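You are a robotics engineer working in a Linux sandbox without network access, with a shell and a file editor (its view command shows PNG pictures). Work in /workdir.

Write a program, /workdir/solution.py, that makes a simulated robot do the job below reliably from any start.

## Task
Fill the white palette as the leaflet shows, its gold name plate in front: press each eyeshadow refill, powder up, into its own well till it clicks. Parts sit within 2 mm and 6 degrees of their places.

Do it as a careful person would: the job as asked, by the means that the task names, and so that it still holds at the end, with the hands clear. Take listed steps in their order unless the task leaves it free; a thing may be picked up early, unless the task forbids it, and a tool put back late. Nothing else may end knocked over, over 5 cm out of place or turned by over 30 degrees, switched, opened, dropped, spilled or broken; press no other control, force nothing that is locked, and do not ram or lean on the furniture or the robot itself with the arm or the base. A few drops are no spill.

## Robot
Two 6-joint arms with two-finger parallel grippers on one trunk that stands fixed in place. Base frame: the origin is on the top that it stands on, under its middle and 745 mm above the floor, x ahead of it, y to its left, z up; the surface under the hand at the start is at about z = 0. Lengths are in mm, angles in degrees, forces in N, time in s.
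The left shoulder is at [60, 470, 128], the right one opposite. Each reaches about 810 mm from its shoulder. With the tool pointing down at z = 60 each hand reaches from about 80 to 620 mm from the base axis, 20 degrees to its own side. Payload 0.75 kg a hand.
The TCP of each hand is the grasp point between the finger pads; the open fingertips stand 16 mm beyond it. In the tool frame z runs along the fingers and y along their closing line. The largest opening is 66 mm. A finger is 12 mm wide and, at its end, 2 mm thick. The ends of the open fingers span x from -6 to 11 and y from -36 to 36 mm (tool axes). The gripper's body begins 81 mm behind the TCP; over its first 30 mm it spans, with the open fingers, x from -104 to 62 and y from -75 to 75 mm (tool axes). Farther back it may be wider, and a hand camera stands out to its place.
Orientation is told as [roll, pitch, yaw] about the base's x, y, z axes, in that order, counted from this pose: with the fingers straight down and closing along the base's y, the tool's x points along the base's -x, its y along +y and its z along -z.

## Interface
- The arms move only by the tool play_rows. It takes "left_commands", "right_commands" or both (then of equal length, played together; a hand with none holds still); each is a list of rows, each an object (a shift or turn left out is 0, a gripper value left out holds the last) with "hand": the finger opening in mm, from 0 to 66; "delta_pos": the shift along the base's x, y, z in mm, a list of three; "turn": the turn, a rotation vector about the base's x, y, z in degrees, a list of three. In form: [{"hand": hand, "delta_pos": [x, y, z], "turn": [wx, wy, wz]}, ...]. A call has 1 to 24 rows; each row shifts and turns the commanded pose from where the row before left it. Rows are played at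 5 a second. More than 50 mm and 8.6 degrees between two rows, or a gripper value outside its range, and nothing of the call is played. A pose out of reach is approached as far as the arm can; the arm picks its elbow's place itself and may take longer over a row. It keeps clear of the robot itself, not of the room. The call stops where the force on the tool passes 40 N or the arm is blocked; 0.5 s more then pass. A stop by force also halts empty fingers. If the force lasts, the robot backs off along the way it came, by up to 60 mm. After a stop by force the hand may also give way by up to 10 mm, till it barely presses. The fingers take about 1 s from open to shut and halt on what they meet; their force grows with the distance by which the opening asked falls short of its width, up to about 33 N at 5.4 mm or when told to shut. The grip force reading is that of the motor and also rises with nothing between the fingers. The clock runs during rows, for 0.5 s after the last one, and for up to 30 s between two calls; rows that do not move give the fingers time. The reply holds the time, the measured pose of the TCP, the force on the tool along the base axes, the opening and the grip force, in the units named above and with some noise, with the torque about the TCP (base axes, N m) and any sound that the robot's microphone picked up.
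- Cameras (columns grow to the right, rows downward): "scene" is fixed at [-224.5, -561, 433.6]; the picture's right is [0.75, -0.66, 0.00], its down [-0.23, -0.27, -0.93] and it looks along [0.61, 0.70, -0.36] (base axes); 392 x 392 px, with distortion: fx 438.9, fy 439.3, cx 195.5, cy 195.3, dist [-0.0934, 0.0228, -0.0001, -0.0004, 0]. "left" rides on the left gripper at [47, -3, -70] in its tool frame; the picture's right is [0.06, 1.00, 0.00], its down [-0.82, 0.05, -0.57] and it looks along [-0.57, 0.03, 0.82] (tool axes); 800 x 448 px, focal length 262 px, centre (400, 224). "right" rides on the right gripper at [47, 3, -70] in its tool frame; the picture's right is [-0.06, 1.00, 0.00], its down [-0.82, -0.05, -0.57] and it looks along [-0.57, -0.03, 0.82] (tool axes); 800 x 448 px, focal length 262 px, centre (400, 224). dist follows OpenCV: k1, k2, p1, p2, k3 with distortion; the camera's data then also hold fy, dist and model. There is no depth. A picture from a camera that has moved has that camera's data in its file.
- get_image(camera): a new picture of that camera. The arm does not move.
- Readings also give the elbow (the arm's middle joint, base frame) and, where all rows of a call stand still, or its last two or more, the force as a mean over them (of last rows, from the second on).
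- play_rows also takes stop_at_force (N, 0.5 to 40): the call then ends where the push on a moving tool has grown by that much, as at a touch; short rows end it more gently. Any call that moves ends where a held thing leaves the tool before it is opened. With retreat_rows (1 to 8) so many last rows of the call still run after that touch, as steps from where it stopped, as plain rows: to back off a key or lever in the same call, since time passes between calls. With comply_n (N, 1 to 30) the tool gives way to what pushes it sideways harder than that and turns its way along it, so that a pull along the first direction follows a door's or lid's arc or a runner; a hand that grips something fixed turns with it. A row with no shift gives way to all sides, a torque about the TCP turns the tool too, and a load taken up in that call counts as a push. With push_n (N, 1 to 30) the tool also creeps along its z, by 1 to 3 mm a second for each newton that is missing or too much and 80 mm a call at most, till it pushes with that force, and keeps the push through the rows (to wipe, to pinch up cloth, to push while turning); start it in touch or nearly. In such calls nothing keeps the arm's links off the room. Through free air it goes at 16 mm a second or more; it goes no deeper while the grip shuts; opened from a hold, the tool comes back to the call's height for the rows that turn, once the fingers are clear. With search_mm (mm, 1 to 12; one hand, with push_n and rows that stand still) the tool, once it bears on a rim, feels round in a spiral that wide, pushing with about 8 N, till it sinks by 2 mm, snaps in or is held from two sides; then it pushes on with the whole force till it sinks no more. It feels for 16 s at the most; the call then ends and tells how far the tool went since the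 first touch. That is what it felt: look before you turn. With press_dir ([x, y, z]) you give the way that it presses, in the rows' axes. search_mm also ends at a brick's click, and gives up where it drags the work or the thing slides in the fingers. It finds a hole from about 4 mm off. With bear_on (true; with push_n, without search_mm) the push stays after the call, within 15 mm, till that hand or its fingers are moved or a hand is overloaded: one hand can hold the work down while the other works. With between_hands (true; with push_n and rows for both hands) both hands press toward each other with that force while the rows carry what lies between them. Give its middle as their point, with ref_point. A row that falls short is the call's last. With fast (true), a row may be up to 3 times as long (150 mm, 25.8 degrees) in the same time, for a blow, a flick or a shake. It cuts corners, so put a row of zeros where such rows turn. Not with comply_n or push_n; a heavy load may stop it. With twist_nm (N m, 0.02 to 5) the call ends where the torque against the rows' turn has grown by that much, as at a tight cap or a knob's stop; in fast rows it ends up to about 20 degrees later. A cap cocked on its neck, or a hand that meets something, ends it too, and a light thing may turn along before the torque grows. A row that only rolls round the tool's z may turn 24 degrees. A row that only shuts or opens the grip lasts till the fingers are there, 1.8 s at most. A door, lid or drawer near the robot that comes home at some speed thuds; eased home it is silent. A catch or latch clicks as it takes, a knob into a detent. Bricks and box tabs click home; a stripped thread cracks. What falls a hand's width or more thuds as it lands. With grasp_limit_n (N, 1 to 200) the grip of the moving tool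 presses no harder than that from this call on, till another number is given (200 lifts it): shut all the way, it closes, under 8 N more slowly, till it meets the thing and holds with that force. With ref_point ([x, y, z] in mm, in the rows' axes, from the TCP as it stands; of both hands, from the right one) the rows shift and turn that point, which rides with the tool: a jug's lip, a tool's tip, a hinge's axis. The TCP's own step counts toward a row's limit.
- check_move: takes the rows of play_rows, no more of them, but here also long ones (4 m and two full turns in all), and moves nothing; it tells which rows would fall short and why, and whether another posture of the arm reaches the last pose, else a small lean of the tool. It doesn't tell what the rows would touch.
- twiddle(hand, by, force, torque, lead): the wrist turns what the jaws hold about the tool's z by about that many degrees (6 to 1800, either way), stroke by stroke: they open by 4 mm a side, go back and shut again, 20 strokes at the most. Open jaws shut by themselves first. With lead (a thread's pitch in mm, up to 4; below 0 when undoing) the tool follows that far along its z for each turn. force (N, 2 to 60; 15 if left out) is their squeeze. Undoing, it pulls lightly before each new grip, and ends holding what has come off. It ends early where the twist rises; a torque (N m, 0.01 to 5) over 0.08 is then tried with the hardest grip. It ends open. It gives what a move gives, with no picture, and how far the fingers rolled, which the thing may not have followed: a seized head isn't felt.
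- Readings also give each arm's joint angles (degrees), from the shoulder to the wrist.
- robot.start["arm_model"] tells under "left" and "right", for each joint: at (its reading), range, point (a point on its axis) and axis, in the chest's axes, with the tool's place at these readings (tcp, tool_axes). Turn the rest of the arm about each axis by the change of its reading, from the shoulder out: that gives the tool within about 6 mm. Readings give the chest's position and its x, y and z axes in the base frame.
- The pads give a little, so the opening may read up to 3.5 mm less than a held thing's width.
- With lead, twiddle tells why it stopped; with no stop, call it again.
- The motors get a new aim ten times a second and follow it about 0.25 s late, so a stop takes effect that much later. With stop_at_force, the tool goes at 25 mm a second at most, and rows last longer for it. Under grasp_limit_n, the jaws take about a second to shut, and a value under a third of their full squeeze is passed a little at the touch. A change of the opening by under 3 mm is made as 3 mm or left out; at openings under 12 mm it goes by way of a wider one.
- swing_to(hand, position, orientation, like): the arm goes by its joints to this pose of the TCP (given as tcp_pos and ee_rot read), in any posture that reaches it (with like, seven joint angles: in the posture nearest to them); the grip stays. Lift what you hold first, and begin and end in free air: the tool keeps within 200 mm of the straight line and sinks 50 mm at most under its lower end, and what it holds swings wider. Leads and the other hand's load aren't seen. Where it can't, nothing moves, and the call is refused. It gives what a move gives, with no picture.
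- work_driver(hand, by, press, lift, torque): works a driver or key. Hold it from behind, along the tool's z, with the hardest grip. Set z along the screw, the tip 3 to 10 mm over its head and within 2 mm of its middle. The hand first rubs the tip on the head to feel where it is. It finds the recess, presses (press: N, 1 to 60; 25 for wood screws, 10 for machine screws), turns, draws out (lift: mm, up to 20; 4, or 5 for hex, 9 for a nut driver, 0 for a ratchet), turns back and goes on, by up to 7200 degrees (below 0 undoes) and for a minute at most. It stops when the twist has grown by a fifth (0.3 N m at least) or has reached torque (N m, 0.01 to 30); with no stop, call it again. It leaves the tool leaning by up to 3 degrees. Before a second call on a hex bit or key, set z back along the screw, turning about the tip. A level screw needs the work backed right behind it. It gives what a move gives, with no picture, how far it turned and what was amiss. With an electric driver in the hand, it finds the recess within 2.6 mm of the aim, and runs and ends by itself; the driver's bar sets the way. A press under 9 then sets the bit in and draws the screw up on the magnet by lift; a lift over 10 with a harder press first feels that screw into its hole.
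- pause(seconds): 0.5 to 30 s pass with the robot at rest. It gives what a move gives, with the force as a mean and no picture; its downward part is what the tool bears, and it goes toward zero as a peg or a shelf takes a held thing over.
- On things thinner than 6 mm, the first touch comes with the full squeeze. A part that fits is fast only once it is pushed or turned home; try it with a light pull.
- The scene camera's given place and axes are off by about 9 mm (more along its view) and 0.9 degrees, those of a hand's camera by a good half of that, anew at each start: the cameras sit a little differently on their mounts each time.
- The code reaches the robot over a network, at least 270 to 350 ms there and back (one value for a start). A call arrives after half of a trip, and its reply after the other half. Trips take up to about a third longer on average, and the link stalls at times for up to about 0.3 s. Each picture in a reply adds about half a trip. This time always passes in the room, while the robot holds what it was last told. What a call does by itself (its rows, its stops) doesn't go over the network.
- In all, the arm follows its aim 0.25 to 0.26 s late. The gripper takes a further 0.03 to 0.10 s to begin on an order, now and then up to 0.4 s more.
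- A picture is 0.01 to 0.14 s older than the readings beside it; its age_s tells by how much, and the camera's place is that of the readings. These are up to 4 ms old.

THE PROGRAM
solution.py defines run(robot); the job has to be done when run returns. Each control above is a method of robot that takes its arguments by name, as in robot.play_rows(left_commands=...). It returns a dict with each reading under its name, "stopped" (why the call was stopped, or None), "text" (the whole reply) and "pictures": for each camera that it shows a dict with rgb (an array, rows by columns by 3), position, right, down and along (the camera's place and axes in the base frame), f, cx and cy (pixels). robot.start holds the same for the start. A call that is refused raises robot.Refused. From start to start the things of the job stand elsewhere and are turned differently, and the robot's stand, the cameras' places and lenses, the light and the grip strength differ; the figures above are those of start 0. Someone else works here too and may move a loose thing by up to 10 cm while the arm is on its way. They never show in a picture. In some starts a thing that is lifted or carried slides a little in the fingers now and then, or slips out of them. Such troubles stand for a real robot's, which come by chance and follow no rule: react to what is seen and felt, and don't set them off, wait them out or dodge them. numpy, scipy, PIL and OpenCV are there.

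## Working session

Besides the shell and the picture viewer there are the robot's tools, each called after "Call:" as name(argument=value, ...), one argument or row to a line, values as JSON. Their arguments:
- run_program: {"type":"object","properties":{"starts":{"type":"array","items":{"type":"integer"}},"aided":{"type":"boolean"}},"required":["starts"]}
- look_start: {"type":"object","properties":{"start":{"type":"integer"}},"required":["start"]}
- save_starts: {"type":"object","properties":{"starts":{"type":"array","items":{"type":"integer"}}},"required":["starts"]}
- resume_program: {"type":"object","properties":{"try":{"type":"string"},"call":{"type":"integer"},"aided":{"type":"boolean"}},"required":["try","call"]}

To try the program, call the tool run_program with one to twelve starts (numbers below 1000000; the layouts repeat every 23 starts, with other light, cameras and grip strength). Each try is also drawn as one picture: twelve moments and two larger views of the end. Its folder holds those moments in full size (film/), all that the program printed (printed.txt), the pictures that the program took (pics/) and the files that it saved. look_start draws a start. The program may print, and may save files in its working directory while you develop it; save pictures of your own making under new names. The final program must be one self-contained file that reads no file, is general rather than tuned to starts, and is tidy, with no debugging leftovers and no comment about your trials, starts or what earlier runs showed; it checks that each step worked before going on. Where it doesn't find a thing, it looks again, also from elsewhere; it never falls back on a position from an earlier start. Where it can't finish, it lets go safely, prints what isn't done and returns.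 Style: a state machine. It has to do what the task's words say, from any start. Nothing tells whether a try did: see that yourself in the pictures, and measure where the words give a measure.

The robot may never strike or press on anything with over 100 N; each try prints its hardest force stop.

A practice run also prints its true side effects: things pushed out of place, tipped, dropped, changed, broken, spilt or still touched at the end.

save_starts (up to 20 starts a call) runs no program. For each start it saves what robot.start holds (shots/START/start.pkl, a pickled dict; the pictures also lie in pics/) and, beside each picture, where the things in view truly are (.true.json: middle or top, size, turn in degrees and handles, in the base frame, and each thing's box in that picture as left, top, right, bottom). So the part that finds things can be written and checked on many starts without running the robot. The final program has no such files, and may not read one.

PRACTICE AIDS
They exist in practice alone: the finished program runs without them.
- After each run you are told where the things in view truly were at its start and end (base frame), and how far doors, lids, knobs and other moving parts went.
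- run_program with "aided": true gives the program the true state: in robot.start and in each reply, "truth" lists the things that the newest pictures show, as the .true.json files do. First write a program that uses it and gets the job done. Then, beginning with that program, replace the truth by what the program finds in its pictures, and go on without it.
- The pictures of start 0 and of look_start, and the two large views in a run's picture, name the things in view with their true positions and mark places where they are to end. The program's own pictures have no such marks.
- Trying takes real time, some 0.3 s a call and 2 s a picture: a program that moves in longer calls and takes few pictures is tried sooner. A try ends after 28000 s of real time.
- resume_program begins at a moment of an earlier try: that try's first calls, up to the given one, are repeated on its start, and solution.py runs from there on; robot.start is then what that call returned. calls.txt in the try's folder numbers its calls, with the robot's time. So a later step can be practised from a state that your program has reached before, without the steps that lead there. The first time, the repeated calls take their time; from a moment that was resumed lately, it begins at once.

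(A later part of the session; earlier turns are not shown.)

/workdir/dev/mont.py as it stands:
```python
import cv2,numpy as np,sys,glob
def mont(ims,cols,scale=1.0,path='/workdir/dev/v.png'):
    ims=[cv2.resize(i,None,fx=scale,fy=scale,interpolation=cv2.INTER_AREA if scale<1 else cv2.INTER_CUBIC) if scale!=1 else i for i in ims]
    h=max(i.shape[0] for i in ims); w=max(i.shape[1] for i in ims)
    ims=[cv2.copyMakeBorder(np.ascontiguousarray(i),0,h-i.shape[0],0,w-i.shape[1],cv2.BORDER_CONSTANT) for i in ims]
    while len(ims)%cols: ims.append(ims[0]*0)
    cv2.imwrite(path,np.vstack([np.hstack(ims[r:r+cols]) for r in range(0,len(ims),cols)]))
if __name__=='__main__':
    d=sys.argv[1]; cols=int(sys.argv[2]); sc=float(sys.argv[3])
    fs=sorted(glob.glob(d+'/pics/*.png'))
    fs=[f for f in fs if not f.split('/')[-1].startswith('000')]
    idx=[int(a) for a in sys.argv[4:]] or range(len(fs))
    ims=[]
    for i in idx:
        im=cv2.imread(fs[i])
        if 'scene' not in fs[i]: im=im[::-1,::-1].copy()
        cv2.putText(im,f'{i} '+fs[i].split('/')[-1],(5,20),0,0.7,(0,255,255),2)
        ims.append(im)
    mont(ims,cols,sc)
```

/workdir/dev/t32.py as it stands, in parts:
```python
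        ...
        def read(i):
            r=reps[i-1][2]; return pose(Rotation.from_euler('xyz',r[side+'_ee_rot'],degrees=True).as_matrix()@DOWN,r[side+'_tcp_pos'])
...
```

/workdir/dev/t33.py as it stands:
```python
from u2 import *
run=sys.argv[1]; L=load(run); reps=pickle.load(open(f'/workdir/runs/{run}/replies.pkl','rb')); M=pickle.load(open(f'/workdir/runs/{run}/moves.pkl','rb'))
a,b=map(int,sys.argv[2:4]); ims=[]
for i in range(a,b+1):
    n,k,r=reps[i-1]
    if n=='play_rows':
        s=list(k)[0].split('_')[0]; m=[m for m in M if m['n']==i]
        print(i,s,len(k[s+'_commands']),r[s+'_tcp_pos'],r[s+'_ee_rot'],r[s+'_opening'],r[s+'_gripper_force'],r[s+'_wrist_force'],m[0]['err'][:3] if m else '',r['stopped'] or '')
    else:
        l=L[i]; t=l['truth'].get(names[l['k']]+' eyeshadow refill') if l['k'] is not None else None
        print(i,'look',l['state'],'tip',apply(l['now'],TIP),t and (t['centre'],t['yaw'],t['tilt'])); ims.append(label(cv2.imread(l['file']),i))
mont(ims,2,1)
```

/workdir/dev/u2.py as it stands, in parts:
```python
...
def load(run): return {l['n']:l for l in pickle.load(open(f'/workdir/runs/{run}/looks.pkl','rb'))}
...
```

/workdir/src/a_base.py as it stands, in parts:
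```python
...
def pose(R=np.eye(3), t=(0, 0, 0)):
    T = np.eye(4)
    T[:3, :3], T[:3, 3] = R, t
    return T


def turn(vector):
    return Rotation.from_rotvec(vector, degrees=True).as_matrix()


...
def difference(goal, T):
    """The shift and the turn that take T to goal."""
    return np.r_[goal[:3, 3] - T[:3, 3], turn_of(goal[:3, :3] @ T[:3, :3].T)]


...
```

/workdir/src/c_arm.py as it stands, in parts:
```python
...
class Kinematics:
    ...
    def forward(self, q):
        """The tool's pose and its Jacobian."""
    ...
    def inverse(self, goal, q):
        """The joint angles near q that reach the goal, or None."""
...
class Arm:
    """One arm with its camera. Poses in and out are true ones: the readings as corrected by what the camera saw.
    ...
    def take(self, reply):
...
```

View /workdir/dev/v.png

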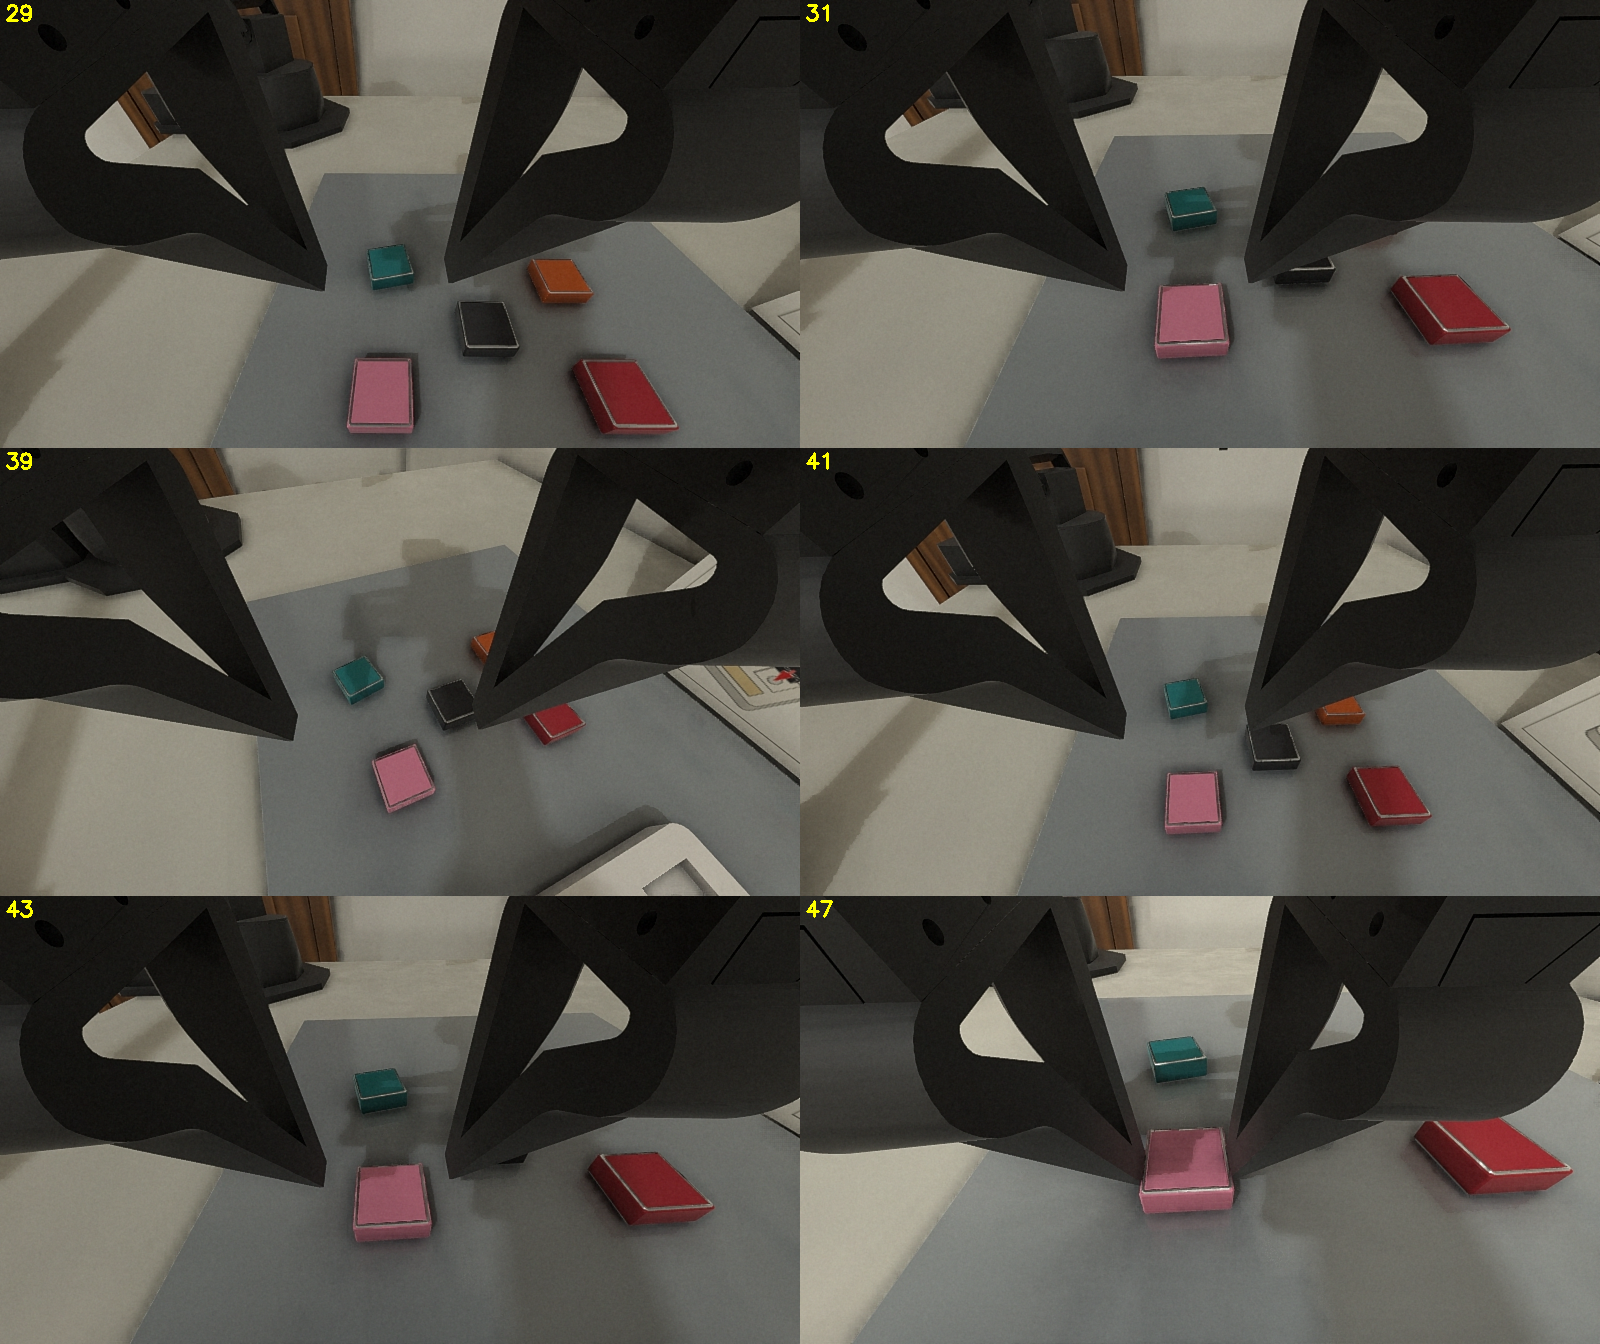

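```bash
cd /workdir/dev; cat t16.py; cat > t34.py <<'EOF'
from u2 import *
exec(compile(open('/workdir/src/c_arm.py').read(),'c','exec'))
def data(run):
    st=pickle.load(open(f'/workdir/runs/{run}/start.pkl','rb')); reps=pickle.load(open(f'/workdir/runs/{run}/replies.pkl','rb')); M={m['n']:m for m in pickle.load(open(f'/workdir/runs/{run}/moves.pkl','rb'))}
    class R: start=st
    arms={s:Arm(R,s,[]) for s in('left','right')}; cmd={s:arms[s].read.copy() for s in arms}; out=[]
    for i,(n,k,r) in enumerate(reps,1):
        if n!='play_rows': continue
        s=list(k)[0].split('_')[0]; a=arms[s]; q0=a.q.copy(); a.take(r); Q=[a.model.inverse(cmd[s],q0)]
        for row in k[s+'_commands']:
            cmd[s]=pose(turn(row.get('turn',[0,0,0]))@cmd[s][:3,:3],cmd[s][:3,3]+row.get('delta_pos',0)); Q.append(a.model.inverse(cmd[s],Q[-1]))
        if r['stopped']: cmd[s]=a.read.copy()
        out.append(dict(n=i,side=s,q0=q0,q=a.q.copy(),Q=np.array(Q),m=M.get(i),reach=norm((a.read[:3,3]-a.shoulder)[:2]),stopped=r['stopped'],F=r[s+'_wrist_force'],t=r['t']))
    return out
if __name__=='__main__':
    for d in data(sys.argv[1]):
        if int(sys.argv[2])<=d['n']<=int(sys.argv[3]):
            Q=d['Q']; print(d['n'],d['side'][0],'%3.0f'%d['reach'],len(Q)-1,'moved',(d['q']-d['q0'])[1:3],'cmd-q',(Q[-1]-d['q'])[1:3],'last',(Q[-1]-Q[-2])[1:3],'ez',d['m'] and round(d['m']['err'][2],1), (Q[:,1]-d['q0'][1]).round(1))
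EOF
python3 t34.py 022_start13 27 62
```

```text
from u2 import *
for run in sys.argv[1:]:
  M=pickle.load(open(f'../runs/{run}/moves.pkl','rb'))
  for who in sorted({(m['who'],m['k'].get('step')) for m in M},key=str):
    e=np.array([m['err'] for m in M if (m['who'],m['k'].get('step'))==who]); print(run,who,len(e),'z',np.percentile(e[:,2],[0,10,50,90,100]),'xy',np.percentile(norm(e[:,:2],axis=1),[50,90,100]))
  for m in [m for m in M if m['who']=='travel'][:42]:
    d=np.diff(m['path'][:,1]); print(m['n'],m['side'][0],'%5.1f'%m['err'][2],'dq',(m['q']-m['path'][-1])[:3],'q1',m['path'][-1,1].round(),'last',d[-4:].round(1))
27 r 444 6 moved [-2.77 -1.96] cmd-q [-1.56 -0.91] last [-0.14 -0.17] ez 2.0 [ 1.3 -2.1 -2.9 -3.5 -3.9 -4.2 -4.3]
28 r 578 12 moved [ 18.95 -36.92] cmd-q [-0.28 -0.09] last [ 0.5 -1. ] ez -1.1 [-1.6  0.9  2.5  4.3  6.   7.9  9.8 11.8 13.9 15.7 17.2 18.2 18.7]
30 r 558 5 moved [-4.16 15.54] cmd-q [-2.19  0.07] last [-0.24  1.34] ez 4.1 [-0.3 -3.2 -4.8 -5.6 -6.1 -6.4]
32 r 559 7 moved [2.13 0.74] cmd-q [ 0.67 -1.16] last [ 0.11 -0.01] ez -3.3 [-2.2  0.7  1.2  1.7  2.1  2.5  2.7  2.8]
33 r 556 5 moved [1.39 0.42] cmd-q [ 0.11 -0.34] last [0.08 0.04] ez -5.8 [0.7 0.7 1.  1.3 1.4 1.5]
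34 r 560 5 moved [-1.09 -0.1 ] cmd-q [-2.18 -0.38] last [-0.06  0.01] ez 5.7 [ 0.1 -2.7 -2.9 -3.1 -3.2 -3.3]
35 r 561 3 moved [-0.26 -0.01] cmd-q [-1.92 -0.37] last [0. 0.] ez None [-2.2 -2.2 -2.2 -2.2]
36 r 562 3 moved [-0.03 -0.02] cmd-q [-1.89 -0.35] last [0. 0.] ez None [-1.9 -1.9 -1.9 -1.9]
37 r 561 7 moved [-2.4 -2.9] cmd-q [-1.96 -1.24] last [-0.1  -0.18] ez 1.2 [-1.9 -2.2 -2.8 -3.4 -3.8 -4.1 -4.3 -4.4]
38 r 564 10 moved [ 12.99 -31.72] cmd-q [ 0.17 -0.66] last [ 0.6  -1.33] ez -2.7 [-2.   0.9  1.9  3.1  4.4  6.   7.9  9.8 11.4 12.6 13.2]
40 r 558 10 moved [-14.27  27.38] cmd-q [-2.1  -0.05] last [-0.26  0.54] ez 3.5 [  0.2  -2.7  -5.6  -8.  -10.1 -11.9 -13.6 -14.8 -15.6 -16.1 -16.4]
42 r 561 5 moved [3.39 4.67] cmd-q [ 0.46 -0.66] last [0.34 0.37] ez -4.7 [-2.1  0.8  1.9  2.8  3.5  3.9]
44 r 563 5 moved [1.08 0.18] cmd-q [ 0.04 -0.  ] last [0.07 0.08] ez -0.7 [0.5 0.5 0.7 0.9 1.1 1.1]
45 r 561 6 moved [0.37 1.83] cmd-q [ 0.12 -0.15] last [0.04 0.11] ez -0.2 [ 0.  -0.1  0.   0.2  0.4  0.4  0.5]
46 r 561 3 moved [-0.02  0.34] cmd-q [ 0.13 -0.49] last [0. 0.] ez None [0.1 0.1 0.1 0.1]
48 r 562 8 moved [-3.35 -3.89] cmd-q [-2.09 -0.95] last [-0.09 -0.19] ez 5.3 [ 0.1 -2.7 -3.3 -3.9 -4.5 -4.9 -5.2 -5.3 -5.4]
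49 r 462 10 moved [-9.09 14.65] cmd-q [-1.82  0.11] last [-0.21  0.37] ez -2.2 [ -2.1  -2.1  -3.6  -5.   -6.4  -7.6  -8.7  -9.6 -10.3 -10.7 -10.9]
51 r 474 8 moved [ 3.55 -1.86] cmd-q [ 0.19 -0.49] last [ 0.12 -0.06] ez -2.3 [-1.8  0.7  1.3  1.9  2.5  3.   3.4  3.6  3.7]
53 r 477 7 moved [ 1.76 -0.21] cmd-q [ 0.09 -0.22] last [ 0.28 -0.06] ez -0.9 [0.2 0.2 0.5 0.7 1.  1.3 1.6 1.9]
54 r 489 8 moved [ 2.1  -3.08] cmd-q [ 0.38 -0.53] last [ 0.25 -0.13] ez 2.6 [0.1 0.1 0.5 0.9 1.3 1.7 2.  2.2 2.5]
55 r 489 3 moved [ 0.07 -0.  ] cmd-q [0.78 0.05] last [0.23 0.04] ez 4.0 [0.4 0.4 0.6 0.8]
57 r 489 3 moved [0.12 0.04] cmd-q [0.66 0.01] last [0. 0.] ez None [0.8 0.8 0.8 0.8]
58 r 490 6 moved [-1.51 -1.79] cmd-q [-2.13 -0.5 ] last [-0.09 -0.13] ez 0.4 [ 0.7 -2.2 -2.7 -3.1 -3.4 -3.6 -3.6]
59 r 489 6 moved [-2.32  3.14] cmd-q [-2.28  0.88] last [-0.16  0.26] ez 1.0 [-2.1 -2.1 -3.  -3.7 -4.1 -4.4 -4.6]
61 r 485 8 moved [0.56 2.77] cmd-q [ 0.43 -0.03] last [0.04 0.08] ez -2.5 [-2.3  0.   0.2  0.4  0.6  0.7  0.9  0.9  1. ]
62 r 486 6 moved [0.29 0.04] cmd-q [1.31 0.13] last [0.23 0.06] ez 8.8 [0.4 0.5 0.7 0.9 1.1 1.4 1.6]
```

```bash
cd /workdir/dev; cat > t35.py <<'EOF'
from t34 import *
D={r:data(r) for r in sys.argv[1:]}
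pickle.dump(D,open('fric.pkl','wb'))
EOF
python3 t35.py 022_start4 022_start13 022_start19 022_start18 022_start1 022_start7 021_start8 021_start10 021_start19
cat > t36.py <<'EOF'
import pickle,numpy as np
np.set_printoptions(precision=2,suppress=True,linewidth=200)
D=pickle.load(open('fric.pkl','rb'))
F=np.array([0.18, 0.45, 0.4, 0.18, 0.29, 0.22])
def rows(run,side,j):
    out=[]
    for d in D[run]:
        m=d['m']
        if d['side']!=side or not m or m['k'].get('down') or m['who']=='insert' or m['k'].get('step')==2.5 or d['stopped']: continue
        p=m['path']; w=np.clip((p[-1,j]-p[-2,j])/0.15,-1,1)
        if abs(w)<0.99 or (d['q'][j]-d['q0'][j])*w<0.15: continue
        load=d['reach']*(j==1)
        out.append((w,d['Q'][-1,j]-d['q'][j]-w*(F[j]+0.00165*load)+0.0037*load,d['reach'],abs(d['Q'][-1,j]-d['Q'][-2,j]),abs(d['q'][j]-d['q0'][j]),d['q'][1],d['q'][2]))
    return np.array(out)
if __name__=='__main__':
  for j in range(6):
    E={}
    for run in D:
        for side in('left','right'):
            R=rows(run,side,j)
            if len(R)<10: continue
            if j in(1,2): print(j,run,side,len(R),'down %.2f+-%.2f up %.2f+-%.2f'%(R[R[:,0]>0,1].mean(),R[R[:,0]>0,1].std(),R[R[:,0]<0,1].mean(),R[R[:,0]<0,1].std()))
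            for name,(gs,go) in {'none':(0,0),'last':(1,1),'.3/0':(.3,0),'.2/0':(.2,0),'.5/0':(.5,0),'.3/.1':(.3,.1),'.4/.2':(.4,.2),'.5/.2':(.5,.2),'.3/.3':(.3,.3)}.items():
                b={1:0,-1:0}
                for w,r,*_ in R:
                    e=r-b[w]; E.setdefault(name,[]).append(e); b[w]+=gs*e; b[-w]+=go*e
    print('joint',j,{k:round(float(np.sqrt(np.mean(np.square(v)))),3) for k,v in E.items()})
EOF
python3 t36.py
```

```text
Traceback (most recent call last):
  File "/workdir/dev/t36.py", line 26, in <module>
    e=r-b[w]; E.setdefault(name,[]).append(e); b[w]+=gs*e; b[-w]+=go*e
        ~^^^
KeyError: np.float64(-0.9978579639537107)
```

```bash
cd /workdir/dev; sed -i 's/        load=d\[.reach.\]\*(j==1)/        load=d["reach"]*(j==1); w=np.sign(w)/' t36.py; python3 t36.py
```

```text
joint 0 {'none': 0.583, 'last': 0.456, '.3/0': 0.362, '.2/0': 0.383, '.5/0': 0.354, '.3/.1': 0.349, '.4/.2': 0.343, '.5/.2': 0.346, '.3/.3': 0.359}
1 022_start4 left 56 down 0.70+-0.58 up 0.61+-0.48
1 022_start4 right 81 down 0.68+-0.78 up 0.36+-0.68
1 022_start13 left 34 down 1.48+-0.40 up 1.27+-0.22
1 022_start13 right 97 down 0.81+-0.40 up 1.07+-0.32
1 022_start19 left 106 down 1.28+-0.30 up 1.21+-0.32
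1 022_start19 right 11 down 1.00+-0.16 up 1.41+-0.14
1 022_start18 left 61 down 1.43+-0.34 up 1.33+-0.37
1 022_start18 right 52 down 1.24+-0.64 up 1.33+-0.45
1 022_start1 left 90 down 1.56+-0.40 up 1.35+-0.34
1 022_start1 right 34 down 1.41+-0.26 up 1.46+-0.24
1 022_start7 left 72 down 1.05+-0.32 up 1.06+-0.34
1 022_start7 right 48 down 1.55+-0.29 up 1.40+-0.27
1 021_start8 left 79 down 1.29+-0.23 up 1.44+-0.21
1 021_start8 right 49 down 1.62+-0.25 up 1.44+-0.21
1 021_start10 left 127 down 1.10+-0.30 up 1.18+-0.28
1 021_start19 left 117 down 1.31+-0.29 up 1.25+-0.30
1 021_start19 right 17 down 1.02+-0.42 up 1.32+-0.31
joint 1 {'none': 1.277, 'last': 0.425, '.3/0': 0.503, '.2/0': 0.536, '.5/0': 0.482, '.3/.1': 0.473, '.4/.2': 0.449, '.5/.2': 0.448, '.3/.3': 0.44}
2 022_start4 left 56 down 0.80+-0.64 up 0.93+-0.98
2 022_start4 right 81 down 1.26+-1.13 up 2.18+-1.04
2 022_start13 left 36 down 0.27+-0.60 up 0.08+-0.57
2 022_start13 right 94 down -0.23+-0.42 up 0.03+-0.57
2 022_start19 left 104 down -1.09+-0.54 up -1.06+-0.46
2 022_start19 right 11 down -0.46+-0.37 up -0.45+-0.42
2 022_start18 left 57 down -0.23+-0.57 up -0.25+-0.52
2 022_start18 right 53 down 0.08+-0.81 up 0.34+-0.82
2 022_start1 left 90 down -0.45+-0.71 up -0.51+-0.64
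2 022_start1 right 33 down 0.20+-0.46 up -0.12+-0.53
2 022_start7 left 77 down -0.12+-0.45 up -0.15+-0.45
2 022_start7 right 48 down -0.29+-0.57 up -0.39+-0.53
2 021_start8 left 77 down -0.56+-0.41 up -0.81+-0.36
2 021_start8 right 48 down 0.41+-0.54 up 0.22+-0.38
2 021_start10 left 117 down -0.56+-0.58 up -0.66+-0.53
2 021_start19 left 104 down -0.74+-0.45 up -0.97+-0.53
2 021_start19 right 18 down -0.34+-0.54 up -1.13+-1.13
joint 2 {'none': 0.972, 'last': 0.665, '.3/0': 0.645, '.2/0': 0.649, '.5/0': 0.655, '.3/.1': 0.627, '.4/.2': 0.618, '.5/.2': 0.628, '.3/.3': 0.611}
joint 3 {'none': 1.126, 'last': 0.497, '.3/0': 0.6, '.2/0': 0.664, '.5/0': 0.549, '.3/.1': 0.551, '.4/.2': 0.507, '.5/.2': 0.502, '.3/.3': 0.511}
joint 4 {'none': 1.159, 'last': 0.6, '.3/0': 0.688, '.2/0': 0.71, '.5/0': 0.675, '.3/.1': 0.66, '.4/.2': 0.634, '.5/.2': 0.634, '.3/.3': 0.624}
joint 5 {'none': 0.869, 'last': 0.613, '.3/0': 0.556, '.2/0': 0.569, '.5/0': 0.561, '.3/.1': 0.541, '.4/.2': 0.537, '.5/.2': 0.546, '.3/.3': 0.533}
```

```bash
cd /workdir/dev; cat > t37.py <<'EOF'
from t34 import *
D=pickle.load(open('fric.pkl','rb'))
F=np.array([0.18, 0.45, 0.4, 0.18, 0.29, 0.22])
def obs(run,side):
    st=pickle.load(open(f'/workdir/runs/{run}/start.pkl','rb')); K=Kinematics(st,side); sh=K.points[1]; out=[]
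    for d in D[run]:
        m=d['m']
        if d['side']!=side: continue
        if d['stopped']: break
        if not m or m['k'].get('down') or m['who']=='insert' or m['k'].get('step')==2.5: continue
        p=m['path']; w=np.clip((p[-1]-p[-2])/0.15,-1,1); ok=(abs(w)>0.99)&((d['q']-d['q0'])*w>0.15)
        T,J=K.forward(d['q']); out.append(dict(n=d['n'],w=np.sign(w),ok=ok,r=d['Q'][-1]-d['q'],Ji=inv(J),J=J,reach=d['reach'],q=d['q'],v=d['Q'][-1]-d['Q'][-2],moved=d['q']-d['q0'],m=m,T=T))
    return out
def design(o):
    load=np.eye(6)[1]*o['reach']/450
    return np.c_[-o['Ji'],np.diag(o['w']),o['w']*(load-np.eye(6)[1]),load,np.eye(6)[2]]
if __name__=='__main__':
  R=[[] for _ in range(6)]
  for run in D:
    for side in('left','right'):
        O=obs(run,side)
        if len(O)<30: continue
        A=np.vstack([design(o)[o['ok']] for o in O]); y=np.concatenate([o['r'][o['ok']] for o in O]); js=np.concatenate([np.flatnonzero(o['ok']) for o in O])
        x=np.linalg.lstsq(A,y,rcond=None)[0]; e=y-A@x
        print(run[4:],side[0],len(O),'off',x[:6].round(1),'F',x[6:12],'lf,sag',x[12:],'sd',np.array([e[js==j].std() for j in range(6)]))
EOF
python3 t37.py
```

```text
start4 l 57 off [-0.2  0.2  4.6  0.   1.1 -0.3] F [0.09 1.18 0.49 0.33 0.29 0.12] lf,sag [ 1.59 -0.9  -0.37] sd [0.38 0.52 0.68 0.18 0.8  0.5 ]
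start13 l 37 off [-1.3  0.7  8.6 -0.6  1.3 -0.5] F [0.03 1.12 0.52 0.08 0.4  0.07] lf,sag [ 2.34 -0.94 -0.52] sd [0.24 0.36 0.52 0.5  0.39 0.49]
start13 r 103 off [-0.5  2.1  4.8  0.7  0.3  0.5] F [0.19 1.04 0.34 0.22 0.2  0.2 ] lf,sag [ 0.76 -0.98 -0.72] sd [0.28 0.36 0.42 0.31 0.47 0.47]
start19 l 111 off [-3.5  1.6  1.5 -0.3  0.4 -0.5] F [0.23 1.2  0.32 0.36 0.16 0.19] lf,sag [ 0.7  -1.07 -0.32] sd [0.19 0.35 0.37 0.23 0.46 0.37]
start18 l 62 off [-3.  -0.6  5.2 -0.6  0.9 -0.5] F [0.16 1.23 0.36 0.17 0.27 0.01] lf,sag [ 1.43 -0.81 -0.44] sd [0.29 0.44 0.51 0.1  0.6  0.5 ]
start18 r 56 off [ 1.4  3.3 10.1  0.8 -0.3  0.4] F [-0.    1.03  0.47  0.14  0.32  0.07] lf,sag [ 1.17 -0.9  -1.23] sd [0.28 0.47 0.77 0.84 0.82 0.58]
start1 l 94 off [-0.9  1.5  6.9 -0.4  0.2 -0.4] F [0.25 1.25 0.36 0.63 0.19 0.2 ] lf,sag [ 1.12 -1.19 -0.37] sd [0.25 0.41 0.54 0.4  0.6  0.38]
start1 r 36 off [-1.3 -2.7  5.9  0.2  1.3  0.2] F [0.07 1.08 0.42 0.31 0.35 0.14] lf,sag [ 2.5  -0.79 -0.23] sd [0.21 0.35 0.36 0.39 0.46 0.32]
start7 l 77 off [-2.8 -0.   2.7 -0.3  0.7 -0.4] F [ 0.24  1.17  0.4   0.09  0.24 -0.01] lf,sag [ 1.26 -1.   -0.11] sd [0.3  0.38 0.44 0.54 0.58 0.47]
start7 r 49 off [-3.4 -1.2  4.6  0.4  1.1  0.5] F [0.17 1.25 0.33 0.14 0.21 0.05] lf,sag [ 1.79 -0.85 -0.25] sd [0.22 0.42 0.45 0.16 0.66 0.48]
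start8 l 83 off [-1.9 -0.8  4.1 -0.6 -0.1 -0.3] F [0.31 1.12 0.47 0.61 0.17 0.16] lf,sag [ 1.15 -0.99 -0.48] sd [0.27 0.25 0.29 0.52 0.33 0.46]
start8 r 51 off [-1.7 -0.5  8.3  0.6  1.1  0.4] F [0.08 1.1  0.44 0.18 0.47 0.08] lf,sag [ 1.99 -0.72 -0.42] sd [0.2  0.36 0.31 0.17 0.4  0.34]
start10 l 132 off [-1.8  1.4  4.1 -0.3  0.1 -0.1] F [0.28 1.11 0.4  0.39 0.16 0.27] lf,sag [ 0.82 -1.36 -0.13] sd [0.23 0.28 0.42 0.46 0.41 0.38]
start19 l 119 off [ 0.1 -1.1  3.4 -0.6 -0.2 -0.6] F [-0.01  1.18  0.5   0.23  0.23  0.11] lf,sag [ 0.79 -0.81 -0.88] sd [0.22 0.33 0.45 0.43 0.57 0.33]
```

```bash
cd /workdir/dev; cat > t38.py <<'EOF'
from t37 import *
rowsE=[]
for run in D:
    for side in('left','right'):
        O=obs(run,side)
        if len(O)<30: continue
        A=np.vstack([design(o)[o['ok']] for o in O]); y=np.concatenate([o['r'][o['ok']] for o in O])
        x=np.linalg.lstsq(A,y,rcond=None)[0]
        for o in O: o['e']=o['r']-design(o)@x; rowsE.append(o)
        if run=='022_start19':
            for o in O[:60]: print(o['n'],o['m']['who'][:6],o['m']['k'].get('step'),'%3.0f'%o['reach'],'w',o['w'][1:3],o['ok'][1:3].astype(int),'e',o['e'],'mv',o['moved'][1:3].round(1),'roll %.0f'%o['q'][5])
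for key in sorted({(o['m']['who'],o['m']['k'].get('step')) for o in rowsE},key=str):
    S=[o for o in rowsE if (o['m']['who'],o['m']['k'].get('step'))==key]
    print(key,len(S),[('%.2f+-%.2f'%(np.mean(v),np.std(v)),len(v)) for j in(1,2) for v in [[o['e'][j]*o['w'][j] for o in S if o['ok'][j]]] if len(v)>3])
EOF
python3 t38.py
```

```text
1 travel 28 245 w [-1.  1.] [1 1] e [ 0.63  0.43  0.47 -0.29  0.42  0.07] mv [-16.   43.3] roll 5
5 travel 28 391 w [ 1. -1.] [1 1] e [ 0.62 -0.45  0.84 -0.89 -0.93  0.21] mv [ 29.  -20.8] roll -49
7 travel 28 388 w [1. 1.] [1 1] e [ 0.32 -0.43  1.14 -0.63 -1.27 -0.33] mv [3.9 6.7] roll -55
9 turn_p 6 387 w [1. 1.] [1 1] e [ 0.48 -0.33  0.8  -0.58 -1.05  0.27] mv [1.5 2. ] roll -56
10 turn_p 5 388 w [1. 1.] [1 1] e [ 0.3  -0.14  0.45 -0.9  -0.63  0.43] mv [1.1 0.9] roll -55
13 turn_p 10 425 w [ 1. -1.] [1 1] e [ 0.1  -0.11 -0.54  0.87  0.84 -0.83] mv [ 0.3 -0.3] roll 55
14 let_go 4 426 w [1. 1.] [1 1] e [ 0.18  0.16 -0.34  0.29  0.74 -0.98] mv [1.5 1.5] roll 55
16 rise 10 426 w [-1. -1.] [1 1] e [-0.26  0.45 -0.33  1.01  0.91 -0.78] mv [-6.7 -8.8] roll 56
18 travel 28 536 w [ 1. -1.] [1 1] e [ 0.16  0.02 -0.54  0.23  0.6  -0.47] mv [ 25.  -36.7] roll 13
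20 travel 28 528 w [-1.  1.] [1 1] e [ 0.34  0.28 -0.23  0.21  0.43 -0.25] mv [-1.4 10.7] roll 9
22 take_r 6 528 w [1. 1.] [1 1] e [ 0.13  0.03 -0.04  0.25  0.36 -0.16] mv [1.3 1.3] roll 9
23 lower_ 5 527 w [1. 1.] [1 1] e [ 0.09  0.   -0.09  0.26  0.29 -0.08] mv [0.5 1.6] roll 9
26 rise 10 526 w [-1. -1.] [1 1] e [ 0.05  0.19 -0.57  0.19  0.79 -0.11] mv [-2.6 -3.9] roll 9
27 travel 28 454 w [-1.  1.] [1 1] e [ 0.45 -0.33  0.17 -0.35 -0.11 -0.47] mv [-5.4  9. ] roll -37
29 carry 5 467 w [ 1. -1.] [1 1] e [ 0.6  -0.25  0.18 -0.13 -0.23 -0.27] mv [ 2.8 -1.4] roll -38
36 rise 10 481 w [-1. -1.] [1 1] e [ 0.19 -0.15  0.1  -0.96 -0.27 -0.31] mv [-1.  -1.7] roll -38
37 travel 28 478 w [-1.  1.] [1 1] e [ 0.24 -0.31  0.75 -0.21 -0.52 -0.02] mv [-10.5  16.4] roll -38
39 press 4 474 w [1. 1.] [1 1] e [ 0.2   0.01 -0.08 -0.39  0.04  0.  ] mv [0.7 2.1] roll -38
41 rise 10 475 w [-1. -1.] [1 1] e [ 0.11 -0.17  0.33 -0.14 -0.53  0.07] mv [-1.8 -3.1] roll -38
42 travel 28 277 w [-1.  1.] [1 1] e [ 0.06  0.32  0.06  0.89  0.72 -0.68] mv [-37.1  45.4] roll 41
44 travel 28 276 w [1. 1.] [1 1] e [ 0.03  0.51  0.11 -0.01  0.01 -0.4 ] mv [4.  5.1] roll 43
46 take_r 6 275 w [1. 1.] [1 1] e [-0.29  0.57 -0.26  0.97  0.39 -1.06] mv [1.8 2. ] roll 44
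47 lower_ 5 276 w [1. 1.] [1 1] e [ 0.2   0.42 -0.11  0.5   0.29 -0.77] mv [2.  0.5] roll 43
50 rise 10 276 w [-1. -1.] [1 1] e [-0.24  0.64 -0.4   0.84  0.58 -0.74] mv [-5.8 -3.7] roll 43
51 travel 28 425 w [ 1. -1.] [1 1] e [ 0.23 -0.37  0.48 -0.06 -0.4  -0.55] mv [ 33.5 -48.2] roll -39
53 carry 5 434 w [ 1. -1.] [1 0] e [ 0.52 -0.43  0.48 -0.15 -0.34 -0.26] mv [ 2.9 -0.1] roll -42
59 rise 10 448 w [-1. -1.] [1 1] e [ 0.33 -0.36  0.25 -0.16 -0.27  0.13] mv [-1.1 -1.9] roll -42
60 travel 28 441 w [-1.  1.] [1 1] e [ 0.45 -0.2   0.39 -0.21 -0.35  0.21] mv [-10.6  15.9] roll -42
62 press 4 441 w [1. 1.] [1 1] e [ 0.31 -0.12  0.42 -0.27 -0.43 -0.06] mv [1.2 0.9] roll -41
64 rise 10 438 w [-1. -1.] [1 1] e [ 0.21 -0.12  0.16 -0.3  -0.33  0.08] mv [-2.3 -2.3] roll -41
65 travel 28 243 w [-1.  1.] [1 1] e [ 0.33  0.68  0.23 -0.2   0.27 -0.14] mv [-40.9  27.6] roll 5
82 travel 28 493 w [ 1. -1.] [1 1] e [ 0.37  0.24 -0.34 -0.75 -0.08  0.03] mv [ 48.9 -47.3] roll -17
84 travel 28 489 w [1. 1.] [1 1] e [ 0.44 -0.29  0.44 -0.16 -0.28  0.07] mv [1.9 6.7] roll -21
86 take_r 6 486 w [1. 1.] [1 1] e [ 0.11  0.11 -0.11  0.06 -0.09 -0.33] mv [0.5 1.8] roll -20
87 lower_ 5 488 w [1. 1.] [1 0] e [ 0.54  0.2  -0.16 -0.72  0.    0.26] mv [1.3 0.5] roll -21
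90 rise 10 487 w [-1. -1.] [1 1] e [ 0.14  0.02 -0.14 -0.21  0.04  0.25] mv [-3.  -3.8] roll -21
91 travel 28 390 w [-1.  1.] [1 1] e [ 0.48 -0.3   0.59 -0.18 -0.15  0.23] mv [-10.   15.2] roll -42
93 carry 5 399 w [ 1. -1.] [1 1] e [ 0.61 -0.14  0.12 -0.89 -0.1   0.25] mv [ 2.8 -0.2] roll -46
99 rise 10 416 w [-1. -1.] [1 1] e [ 0.19 -0.5   0.52 -0.06 -0.42 -0.01] mv [-1.5 -1.6] roll -46
100 travel 28 412 w [-1.  1.] [1 1] e [ 0.6  -0.34  0.69 -0.84 -0.57  0.2 ] mv [-9.3 13.1] roll -47
102 press 4 411 w [1. 1.] [1 1] e [ 0.31 -0.03  0.18 -0.3  -0.01  0.03] mv [1.1 1.5] roll -47
104 rise 10 410 w [-1. -1.] [1 1] e [ 0.25 -0.29  0.35 -0.22 -0.46  0.05] mv [-2.3 -2.7] roll -47
105 travel 28 621 w [ 1. -1.] [1 1] e [ 0.03 -0.01 -0.53  0.15  0.38  0.07] mv [ 24.9 -44.7] roll -20
107 travel 28 622 w [1. 1.] [1 1] e [ 0.14  0.28 -1.14 -0.4   0.72  0.13] mv [2.8 4.6] roll -25
109 take_r 6 624 w [1. 1.] [1 0] e [ 0.11 -0.17 -0.51 -0.61 -0.34  0.31] mv [ 1.7 -0.2] roll -25
110 lower_ 5 628 w [1. 1.] [0 1] e [ 0.13 -0.26  0.12 -0.65 -0.18  0.55] mv [0.3 1.1] roll -26
111 lower_ 5 623 w [1. 1.] [0 1] e [ 0.07 -1.33 -0.22 -0.43  0.03  0.12] mv [0.1 1. ] roll -25
114 rise 10 623 w [-1. -1.] [1 1] e [-0.05 -0.02 -0.16  0.09 -0.01  0.23] mv [-2.9 -4.4] roll -23
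115 travel 28 430 w [-1.  1.] [1 1] e [ 0.32  0.35 -0.13 -0.56 -0.19  0.23] mv [-27.9  44.2] roll -48
117 carry 5 448 w [ 1. -1.] [1 1] e [ 0.46 -0.21  0.08 -0.25 -0.03 -0.28] mv [ 4.3 -2.2] roll -49
125 rise 10 468 w [-1. -1.] [1 1] e [ 0.04 -0.12 -0.02 -0.28 -0.07  0.26] mv [-1. -2.] roll -49
126 travel 28 467 w [ 1. -1.] [1 1] e [ 0.34 -0.25  0.03 -0.28 -0.08  0.12] mv [ 3.4 -8.3] roll -33
128 press 4 468 w [1. 1.] [1 0] e [ 0.06 -0.03  0.03 -0.49 -0.15  0.02] mv [1.3 0.3] roll -34
130 rise 10 467 w [-1. -1.] [1 1] e [ 0.17 -0.46  0.59 -0.1  -0.54 -0.  ] mv [-1.7 -2.9] roll -34
131 travel 28 370 w [-1.  1.] [1 1] e [ 0.14  0.44 -0.22  0.47  0.77 -0.15] mv [-19.1  22.2] roll 30
133 travel 28 369 w [1. 1.] [1 1] e [ 0.16  0.33 -0.44 -0.18  0.77 -0.04] mv [3.4 5.5] roll 29
135 take_r 6 369 w [1. 1.] [1 1] e [ 0.33  0.34 -0.36  0.27  0.69 -0.01] mv [1.2 1.1] roll 30
136 lower_ 5 369 w [1. 1.] [1 1] e [-0.16  0.19 -0.46 -0.21  0.9   0.12] mv [1.6 1.1] roll 30
139 rise 10 367 w [-1. -1.] [1 1] e [-0.1   0.56 -0.64  0.5   0.87 -0.19] mv [-4.9 -3.6] roll 30
140 travel 28 409 w [ 1. -1.] [1 1] e [ 0.59 -0.16  0.01 -0.11 -0.11  0.25] mv [ 14.4 -22.2] roll -37
('carry', 5) 88 [('-0.22+-0.24', 86), ('-0.09+-0.28', 55)]
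('let_go', 4) 12 [('0.12+-0.39', 12), ('-0.26+-0.68', 12)]
('lower_to', 5) 59 [('0.24+-0.34', 54), ('-0.12+-0.43', 55)]
('press', 4) 75 [('-0.13+-0.24', 64), ('0.00+-0.35', 67)]
('rise', 10) 257 [('0.04+-0.33', 246), ('-0.09+-0.46', 257)]
('seek_palette', None) 2 []
('take_refill', 5) 32 [('0.09+-0.29', 32), ('-0.21+-0.30', 26)]
('take_refill', 6) 83 [('0.19+-0.30', 80), ('-0.06+-0.37', 75)]
('travel', 28) 447 [('-0.03+-0.41', 437), ('0.11+-0.49', 436)]
('turn_palette', 10) 4 []
('turn_palette', 5) 4 []
('turn_palette', 6) 4 [('-0.42+-0.42', 4), ('0.54+-0.68', 4)]
```

```bash
cd /workdir/dev; sed -i "s/return np.c_\[-o\['Ji'\],/return np.c_[-o['Ji'][:,:3],-o['Ji'][:,3:]@o['T'][:3,:3],/" t37.py; python3 t37.py; python3 t38.py | tail -13
```

```text
start4 l 57 off [ 0.5  0.6  8.4  1.3 -0.2 -0.3] F [0.17 1.2  0.53 0.32 0.25 0.26] lf,sag [ 1.35 -1.41 -0.28] sd [0.24 0.25 0.4  0.18 0.31 0.28]
start13 l 37 off [-0.6  1.3 11.5  1.5 -0.8  0.1] F [0.14 1.21 0.47 0.16 0.28 0.23] lf,sag [ 1.1  -1.37 -0.34] sd [0.15 0.2  0.38 0.16 0.27 0.24]
start13 r 103 off [ 0.4  0.8  6.1 -0.7 -0.8 -0.3] F [0.14 1.01 0.37 0.17 0.21 0.24] lf,sag [ 0.77 -1.22 -0.57] sd [0.17 0.22 0.34 0.21 0.3  0.31]
start19 l 111 off [-2.4  2.2  4.3  0.6 -0.6  0.3] F [0.21 1.19 0.38 0.19 0.18 0.23] lf,sag [ 0.91 -1.52 -0.25] sd [0.15 0.16 0.25 0.11 0.2  0.24]
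start18 l 62 off [-0.8  1.   9.4  0.9 -0.9 -0. ] F [0.14 1.18 0.35 0.17 0.24 0.22] lf,sag [ 1.16 -1.46 -0.31] sd [0.22 0.23 0.36 0.1  0.25 0.24]
start18 r 56 off [-2.8 -0.7  8.7 -1.  -0.5 -0.1] F [0.21 1.19 0.26 0.15 0.23 0.11] lf,sag [ 0.99 -1.45 -0.04] sd [0.13 0.23 0.38 0.17 0.28 0.2 ]
start1 l 94 off [-0.8  1.7  9.1  0.9 -0.8 -0. ] F [0.14 1.19 0.42 0.17 0.25 0.26] lf,sag [ 0.94 -1.53 -0.26] sd [0.12 0.2  0.33 0.14 0.28 0.21]
start1 r 36 off [-1.  -1.8  9.9 -1.2 -0.6 -0.1] F [0.21 1.17 0.52 0.17 0.27 0.23] lf,sag [ 1.12 -1.26 -0.34] sd [0.11 0.14 0.25 0.14 0.2  0.14]
start7 l 77 off [-1.   0.4  6.6  0.8 -0.7  0.1] F [0.24 1.14 0.43 0.24 0.24 0.17] lf,sag [ 0.84 -1.43 -0.16] sd [0.15 0.23 0.3  0.21 0.26 0.24]
start7 r 49 off [-1.3 -1.6  9.1 -1.1 -0.9 -0. ] F [0.21 1.23 0.39 0.13 0.18 0.23] lf,sag [ 1.01 -1.47 -0.29] sd [0.13 0.16 0.24 0.14 0.22 0.19]
start8 l 83 off [-1.   0.5  5.9  0.3 -0.9  0.1] F [0.22 1.09 0.47 0.18 0.18 0.21] lf,sag [ 1.01 -1.34 -0.31] sd [0.13 0.17 0.25 0.09 0.23 0.19]
start8 r 51 off [-1.2 -0.7 12.4 -1.2 -0.8 -0. ] F [0.18 1.18 0.44 0.15 0.25 0.17] lf,sag [ 0.93 -1.26 -0.38] sd [0.12 0.13 0.25 0.14 0.23 0.2 ]
start10 l 132 off [-0.9  1.7  5.7  0.5 -0.6 -0.1] F [0.22 1.1  0.43 0.21 0.18 0.27] lf,sag [ 0.9  -1.56 -0.14] sd [0.11 0.2  0.31 0.15 0.26 0.22]
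start19 l 119 off [ 0.5  1.4  4.4  0.7 -0.6  0.1] F [0.15 1.2  0.44 0.14 0.24 0.13] lf,sag [ 0.98 -1.24 -0.42] sd [0.12 0.21 0.3  0.13 0.24 0.21]
140 travel 28 409 w [ 1. -1.] [1 1] e [ 0.24  0.02 -0.16  0.12  0.16  0.25] mv [ 14.4 -22.2] roll -37
('carry', 5) 88 [('-0.08+-0.15', 86), ('-0.06+-0.26', 55)]
('let_go', 4) 12 [('0.02+-0.22', 12), ('-0.15+-0.25', 12)]
('lower_to', 5) 59 [('0.00+-0.15', 54), ('0.03+-0.29', 55)]
('press', 4) 75 [('0.04+-0.16', 64), ('-0.13+-0.26', 67)]
('rise', 10) 257 [('0.02+-0.22', 246), ('-0.06+-0.32', 257)]
('seek_palette', None) 2 []
('take_refill', 5) 32 [('-0.00+-0.17', 32), ('-0.10+-0.23', 26)]
('take_refill', 6) 83 [('-0.01+-0.16', 80), ('0.03+-0.20', 75)]
('travel', 28) 447 [('0.00+-0.21', 437), ('0.07+-0.33', 436)]
('turn_palette', 10) 4 []
('turn_palette', 5) 4 []
('turn_palette', 6) 4 [('-0.07+-0.01', 4), ('-0.02+-0.19', 4)]
```

```bash
cd /workdir/dev; cat > t39.py <<'EOF'
from t34 import *
D=pickle.load(open('fric.pkl','rb'))
F0=np.array([0.18, 0.2, 0.42, 0.18, 0.24, 0.22])
pre={}
for run in D:
    st=pickle.load(open(f'/workdir/runs/{run}/start.pkl','rb'))
    for side in('left','right'):
        K=Kinematics(st,side); S=[d for d in D[run] if d['side']==side]
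        for d in S: d['C0'],d['C1'],d['J']=K.forward(d['Q'][0])[0],K.forward(d['Q'][-1])[0],K.forward(d['q'])[1]
        pre[run,side]=K,S
def sim(g,g2,LF=0.0022,SAG=0.0031,F0=F0,n0=1):
    Z=[];E=[]
    for (run,side),(K,S) in pre.items():
        if len(S)<40: continue
        F=F0.copy(); n=0
        def aim_for(q,w,reach): load=np.eye(6)[1]*reach; return q+w*(F+LF*load)-SAG*load
        aim=aim_for(S[0]['q0'],0,norm((S[0]['C0'][:3,3]-K.points[1])[:2]))
        for d in S:
            m=d['m']; A=K.forward(aim)[0]; df=difference(d['C1'],d['C0']); aim=K.inverse(pose(turn(df[3:])@A[:3,:3],A[:3,3]+df[:3]),d['Q'][-1])
            if d['stopped']: aim=aim_for(d['q'],0,d['reach']); n=0; continue
            if not m or m['k'].get('down'): continue
            p=m['path']; w=np.clip((p[-1]-p[-2])/0.15,-1,1); slid=(d['q']-d['q0'])*w>0.15
            felt=np.where(slid,aim_for(d['q'],w,d['reach']),np.clip(aim,aim_for(d['q'],-1,d['reach']),aim_for(d['q'],1,d['reach'])))
            e=felt-aim; n+=1
            if n>3 and m['who'] in('lower_to','take_refill','carry','press') : Z.append((d['J']@e)[:3]); E.append(e)
            if m['who']=='insert' and not INS: continue
            aim=aim+max(g,n0/(n+n0-1))*e; F-=g2*w*e*slid
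    Z=np.array(Z); return np.sqrt((Z**2).mean(0)),np.percentile(abs(Z[:,2]),[90,99,100]),np.sqrt(np.mean(np.square(E),0))
INS=True
print('old',*sim(1,0,0.00165,0.0037,np.array([0.18, 0.45, 0.4, 0.18, 0.29, 0.22])))
for g,g2 in((1,0),(.5,0),(.3,0),(.2,0),(.1,0),(.3,.05),(.2,.05),(.1,.03)): print(g,g2,*sim(g,g2))
INS=False
for g,g2 in((.2,0),(.1,0),(.2,.05),(.1,.03)): print(g,g2,*sim(g,g2))
EOF
python3 t39.py
```

```text
old [0.69 0.94 1.7 ] [2.6  6.04 9.56] [0.08 0.24 0.35 0.13 0.31 0.21]
1 0 [0.67 0.91 1.86] [ 2.87  7.26 11.03] [0.08 0.24 0.35 0.13 0.32 0.21]
0.5 0 [0.57 0.76 1.5 ] [2.44 4.84 7.27] [0.07 0.21 0.29 0.12 0.28 0.19]
0.3 0 [0.58 0.74 1.45] [2.38 4.28 6.73] [0.08 0.21 0.28 0.13 0.28 0.2 ]
0.2 0 [0.59 0.74 1.46] [2.38 4.22 6.63] [0.09 0.22 0.28 0.14 0.28 0.2 ]
0.1 0 [0.62 0.75 1.5 ] [2.39 4.55 6.58] [0.1  0.23 0.29 0.15 0.28 0.22]
0.3 0.05 [0.58 0.74 1.23] [1.87 4.09 6.75] [0.08 0.19 0.28 0.13 0.28 0.2 ]
0.2 0.05 [0.59 0.74 1.24] [1.89 3.94 6.66] [0.09 0.19 0.28 0.14 0.28 0.21]
0.1 0.03 [0.61 0.74 1.31] [1.99 4.05 6.5 ] [0.1  0.21 0.29 0.14 0.28 0.22]
0.2 0 [0.58 0.74 1.4 ] [2.3  4.21 6.54] [0.09 0.22 0.29 0.13 0.27 0.2 ]
0.1 0 [0.61 0.75 1.45] [2.28 4.4  6.47] [0.1  0.23 0.3  0.14 0.28 0.21]
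0.2 0.05 [0.57 0.74 1.2 ] [1.83 3.93 6.67] [0.09 0.2  0.28 0.13 0.28 0.21]
0.1 0.03 [0.6  0.74 1.27] [1.88 3.98 6.5 ] [0.09 0.21 0.3  0.14 0.28 0.22]
```

```bash
cd /workdir/dev; python3 t33.py 022_start4 10 31; python3 - <<'EOF'
import pickle
r=pickle.load(open('/workdir/runs/022_start4/replies.pkl','rb'))
print(r[14][2]['text'][:900])
EOF
```

```text
10 right 6 [299.2, -4.3, 68.7] [-0.9, -0.4, -9.4] 32.0 0.0 [1.9, 4.9, 5.4] [1.37 1.52 1.56] 
11 look turn_palette tip [296.14  -3.69  51.54] None
12 right 7 [297.1, -4.7, 48.8] [-1.0, -0.1, -9.6] 32.0 0.0 [2.2, 3.1, 4.7] [ 0.09 -0.23 -1.63] 
13 right 6 [297.5, -6.1, 37.8] [-1.2, 0.0, -9.7] 32.0 0.2 [-1.4, -2.2, 3.1] [ 0.49 -1.63 -0.63] 
14 right 3 [297.9, -6.7, 36.9] [-1.4, -0.1, -9.6] 14.6 32.2 [-2.8, -7.1, 2.9]  
15 right 24 [296.1, -6.7, 60.6] [-1.1, -0.1, 3.6] 0.0 24.8 [-0.2, -0.4, 0.4]  stopped in row 8 (right hand): the held thing left the tool; the commanded pose is now the measured one
16 right 3 [296.2, -6.7, 60.6] [-1.1, -0.1, 3.5] 0.0 25.3 [0.0, -1.1, 0.5]  
17 right 5 [295.9, -6.7, 76.3] [-1.4, 0.2, 3.2] 0.0 25.0 [-1.8, -3.1, -7.3] [-0.3  -0.   -2.14] 
18 right 14 [294.9, -18.4, 117.0] [-0.3, 1.2, 62.3] 66.0 0.1 [-1.0, 0.1, -6.3] [ 0.84 -1.39 -1.43] 
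19 look survey tip [293.35 -21.26  98.58] None
20 right 15 [294.5, -10.4, 125.3] [-1.4, 0.8, -2.2] 32.0 0.0 [-8.0, -16.9, -3.6] [-1.7  -0.97 -1.53] 
21 look turn_palette tip [291.24 -10.33 108.48] None
22 right 6 [295.7, -7.0, 67.2] [-0.9, 0.1, -2.5] 32.0 0.1 [2.2, 3.3, 4.5] [0.34 2.88 0.2 ] 
23 look turn_palette tip [292.49  -6.77  50.21] None
24 right 7 [295.1, -9.8, 48.5] [-1.0, -0.2, -2.4] 32.0 0.1 [0.7, 0.4, 3.8] [-0.26 -0.51 -0.73] 
25 right 6 [295.2, -9.5, 36.5] [-1.5, 0.0, -2.3] 32.0 0.1 [-3.7, -7.8, 1.3] [-0.16 -0.21 -0.73] 
26 right 3 [294.7, -9.1, 35.8] [-1.5, 0.2, -2.4] 14.6 32.0 [-3.5, -8.2, 3.6]  
27 right 23 [275.6, -21.1, 54.4] [-0.1, 1.3, 89.8] 14.6 32.3 [8.6, 16.2, -5.3] [-0.77  0.51 -3.4 ] 
28 right 8 [275.3, -20.5, 36.1] [0.2, 1.5, 90.0] 14.6 32.2 [1.2, 2.4, 2.0] [-0.3   0.6   1.25] 
29 right 3 [275.5, -20.5, 35.8] [0.1, 1.5, 90.0] 26.6 0.1 [3.6, 4.4, 1.2]  
30 right 13 [275.3, -22.1, 131.9] [-0.1, 1.1, 89.8] 26.6 0.0 [0.6, 0.8, -6.4] [-0.2  -1.6   4.69] 
31 look turn_palette tip [275.34 -25.29 114.66] None
t: 42.9
left_tcp_pos: [302.0, 450.4, 184.5]
left_ee_rot: [-0.3, -0.7, 0.2]
left_wrist_force: [-1.0, -0.7, 1.2]
left_torque: [-0.01, 0.08, -0.02]
left_opening: 66.0
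left_gripper_force: 0.0
left_joint angles: [4.4, -21.8, 0.0, 120.3, 0.2, 80.8, 4.5]
left_elbow: [3.9, 474.0, 429.1]
right_tcp_pos: [296.1, -6.7, 60.6]
right_ee_rot: [-1.1, -0.1, 3.6]
right_wrist_force: [-0.2, -0.4, 0.4]
right_torque: [-0.11, 0.08, 0.0]
right_opening: 0.0
right_gripper_force: 24.8
right_joint angles: [63.2, 37.9, 0.0, 65.3, -0.6, 77.8, 59.8]
right_elbow: [164.0, -263.9, 328.0]
right joints allow a turn about the tool's z of: [110.0, -230.0]
chest position: [-0.1, 0.0, 128.1]
chest axes: [[1.0, 0.0, 0.0], [0.0, 1.0, 0.0], [0.0, 0.0, 1.0]]
stopped in row 8 (right hand): the held thing left the tool; the commanded pose is now the measured one
```

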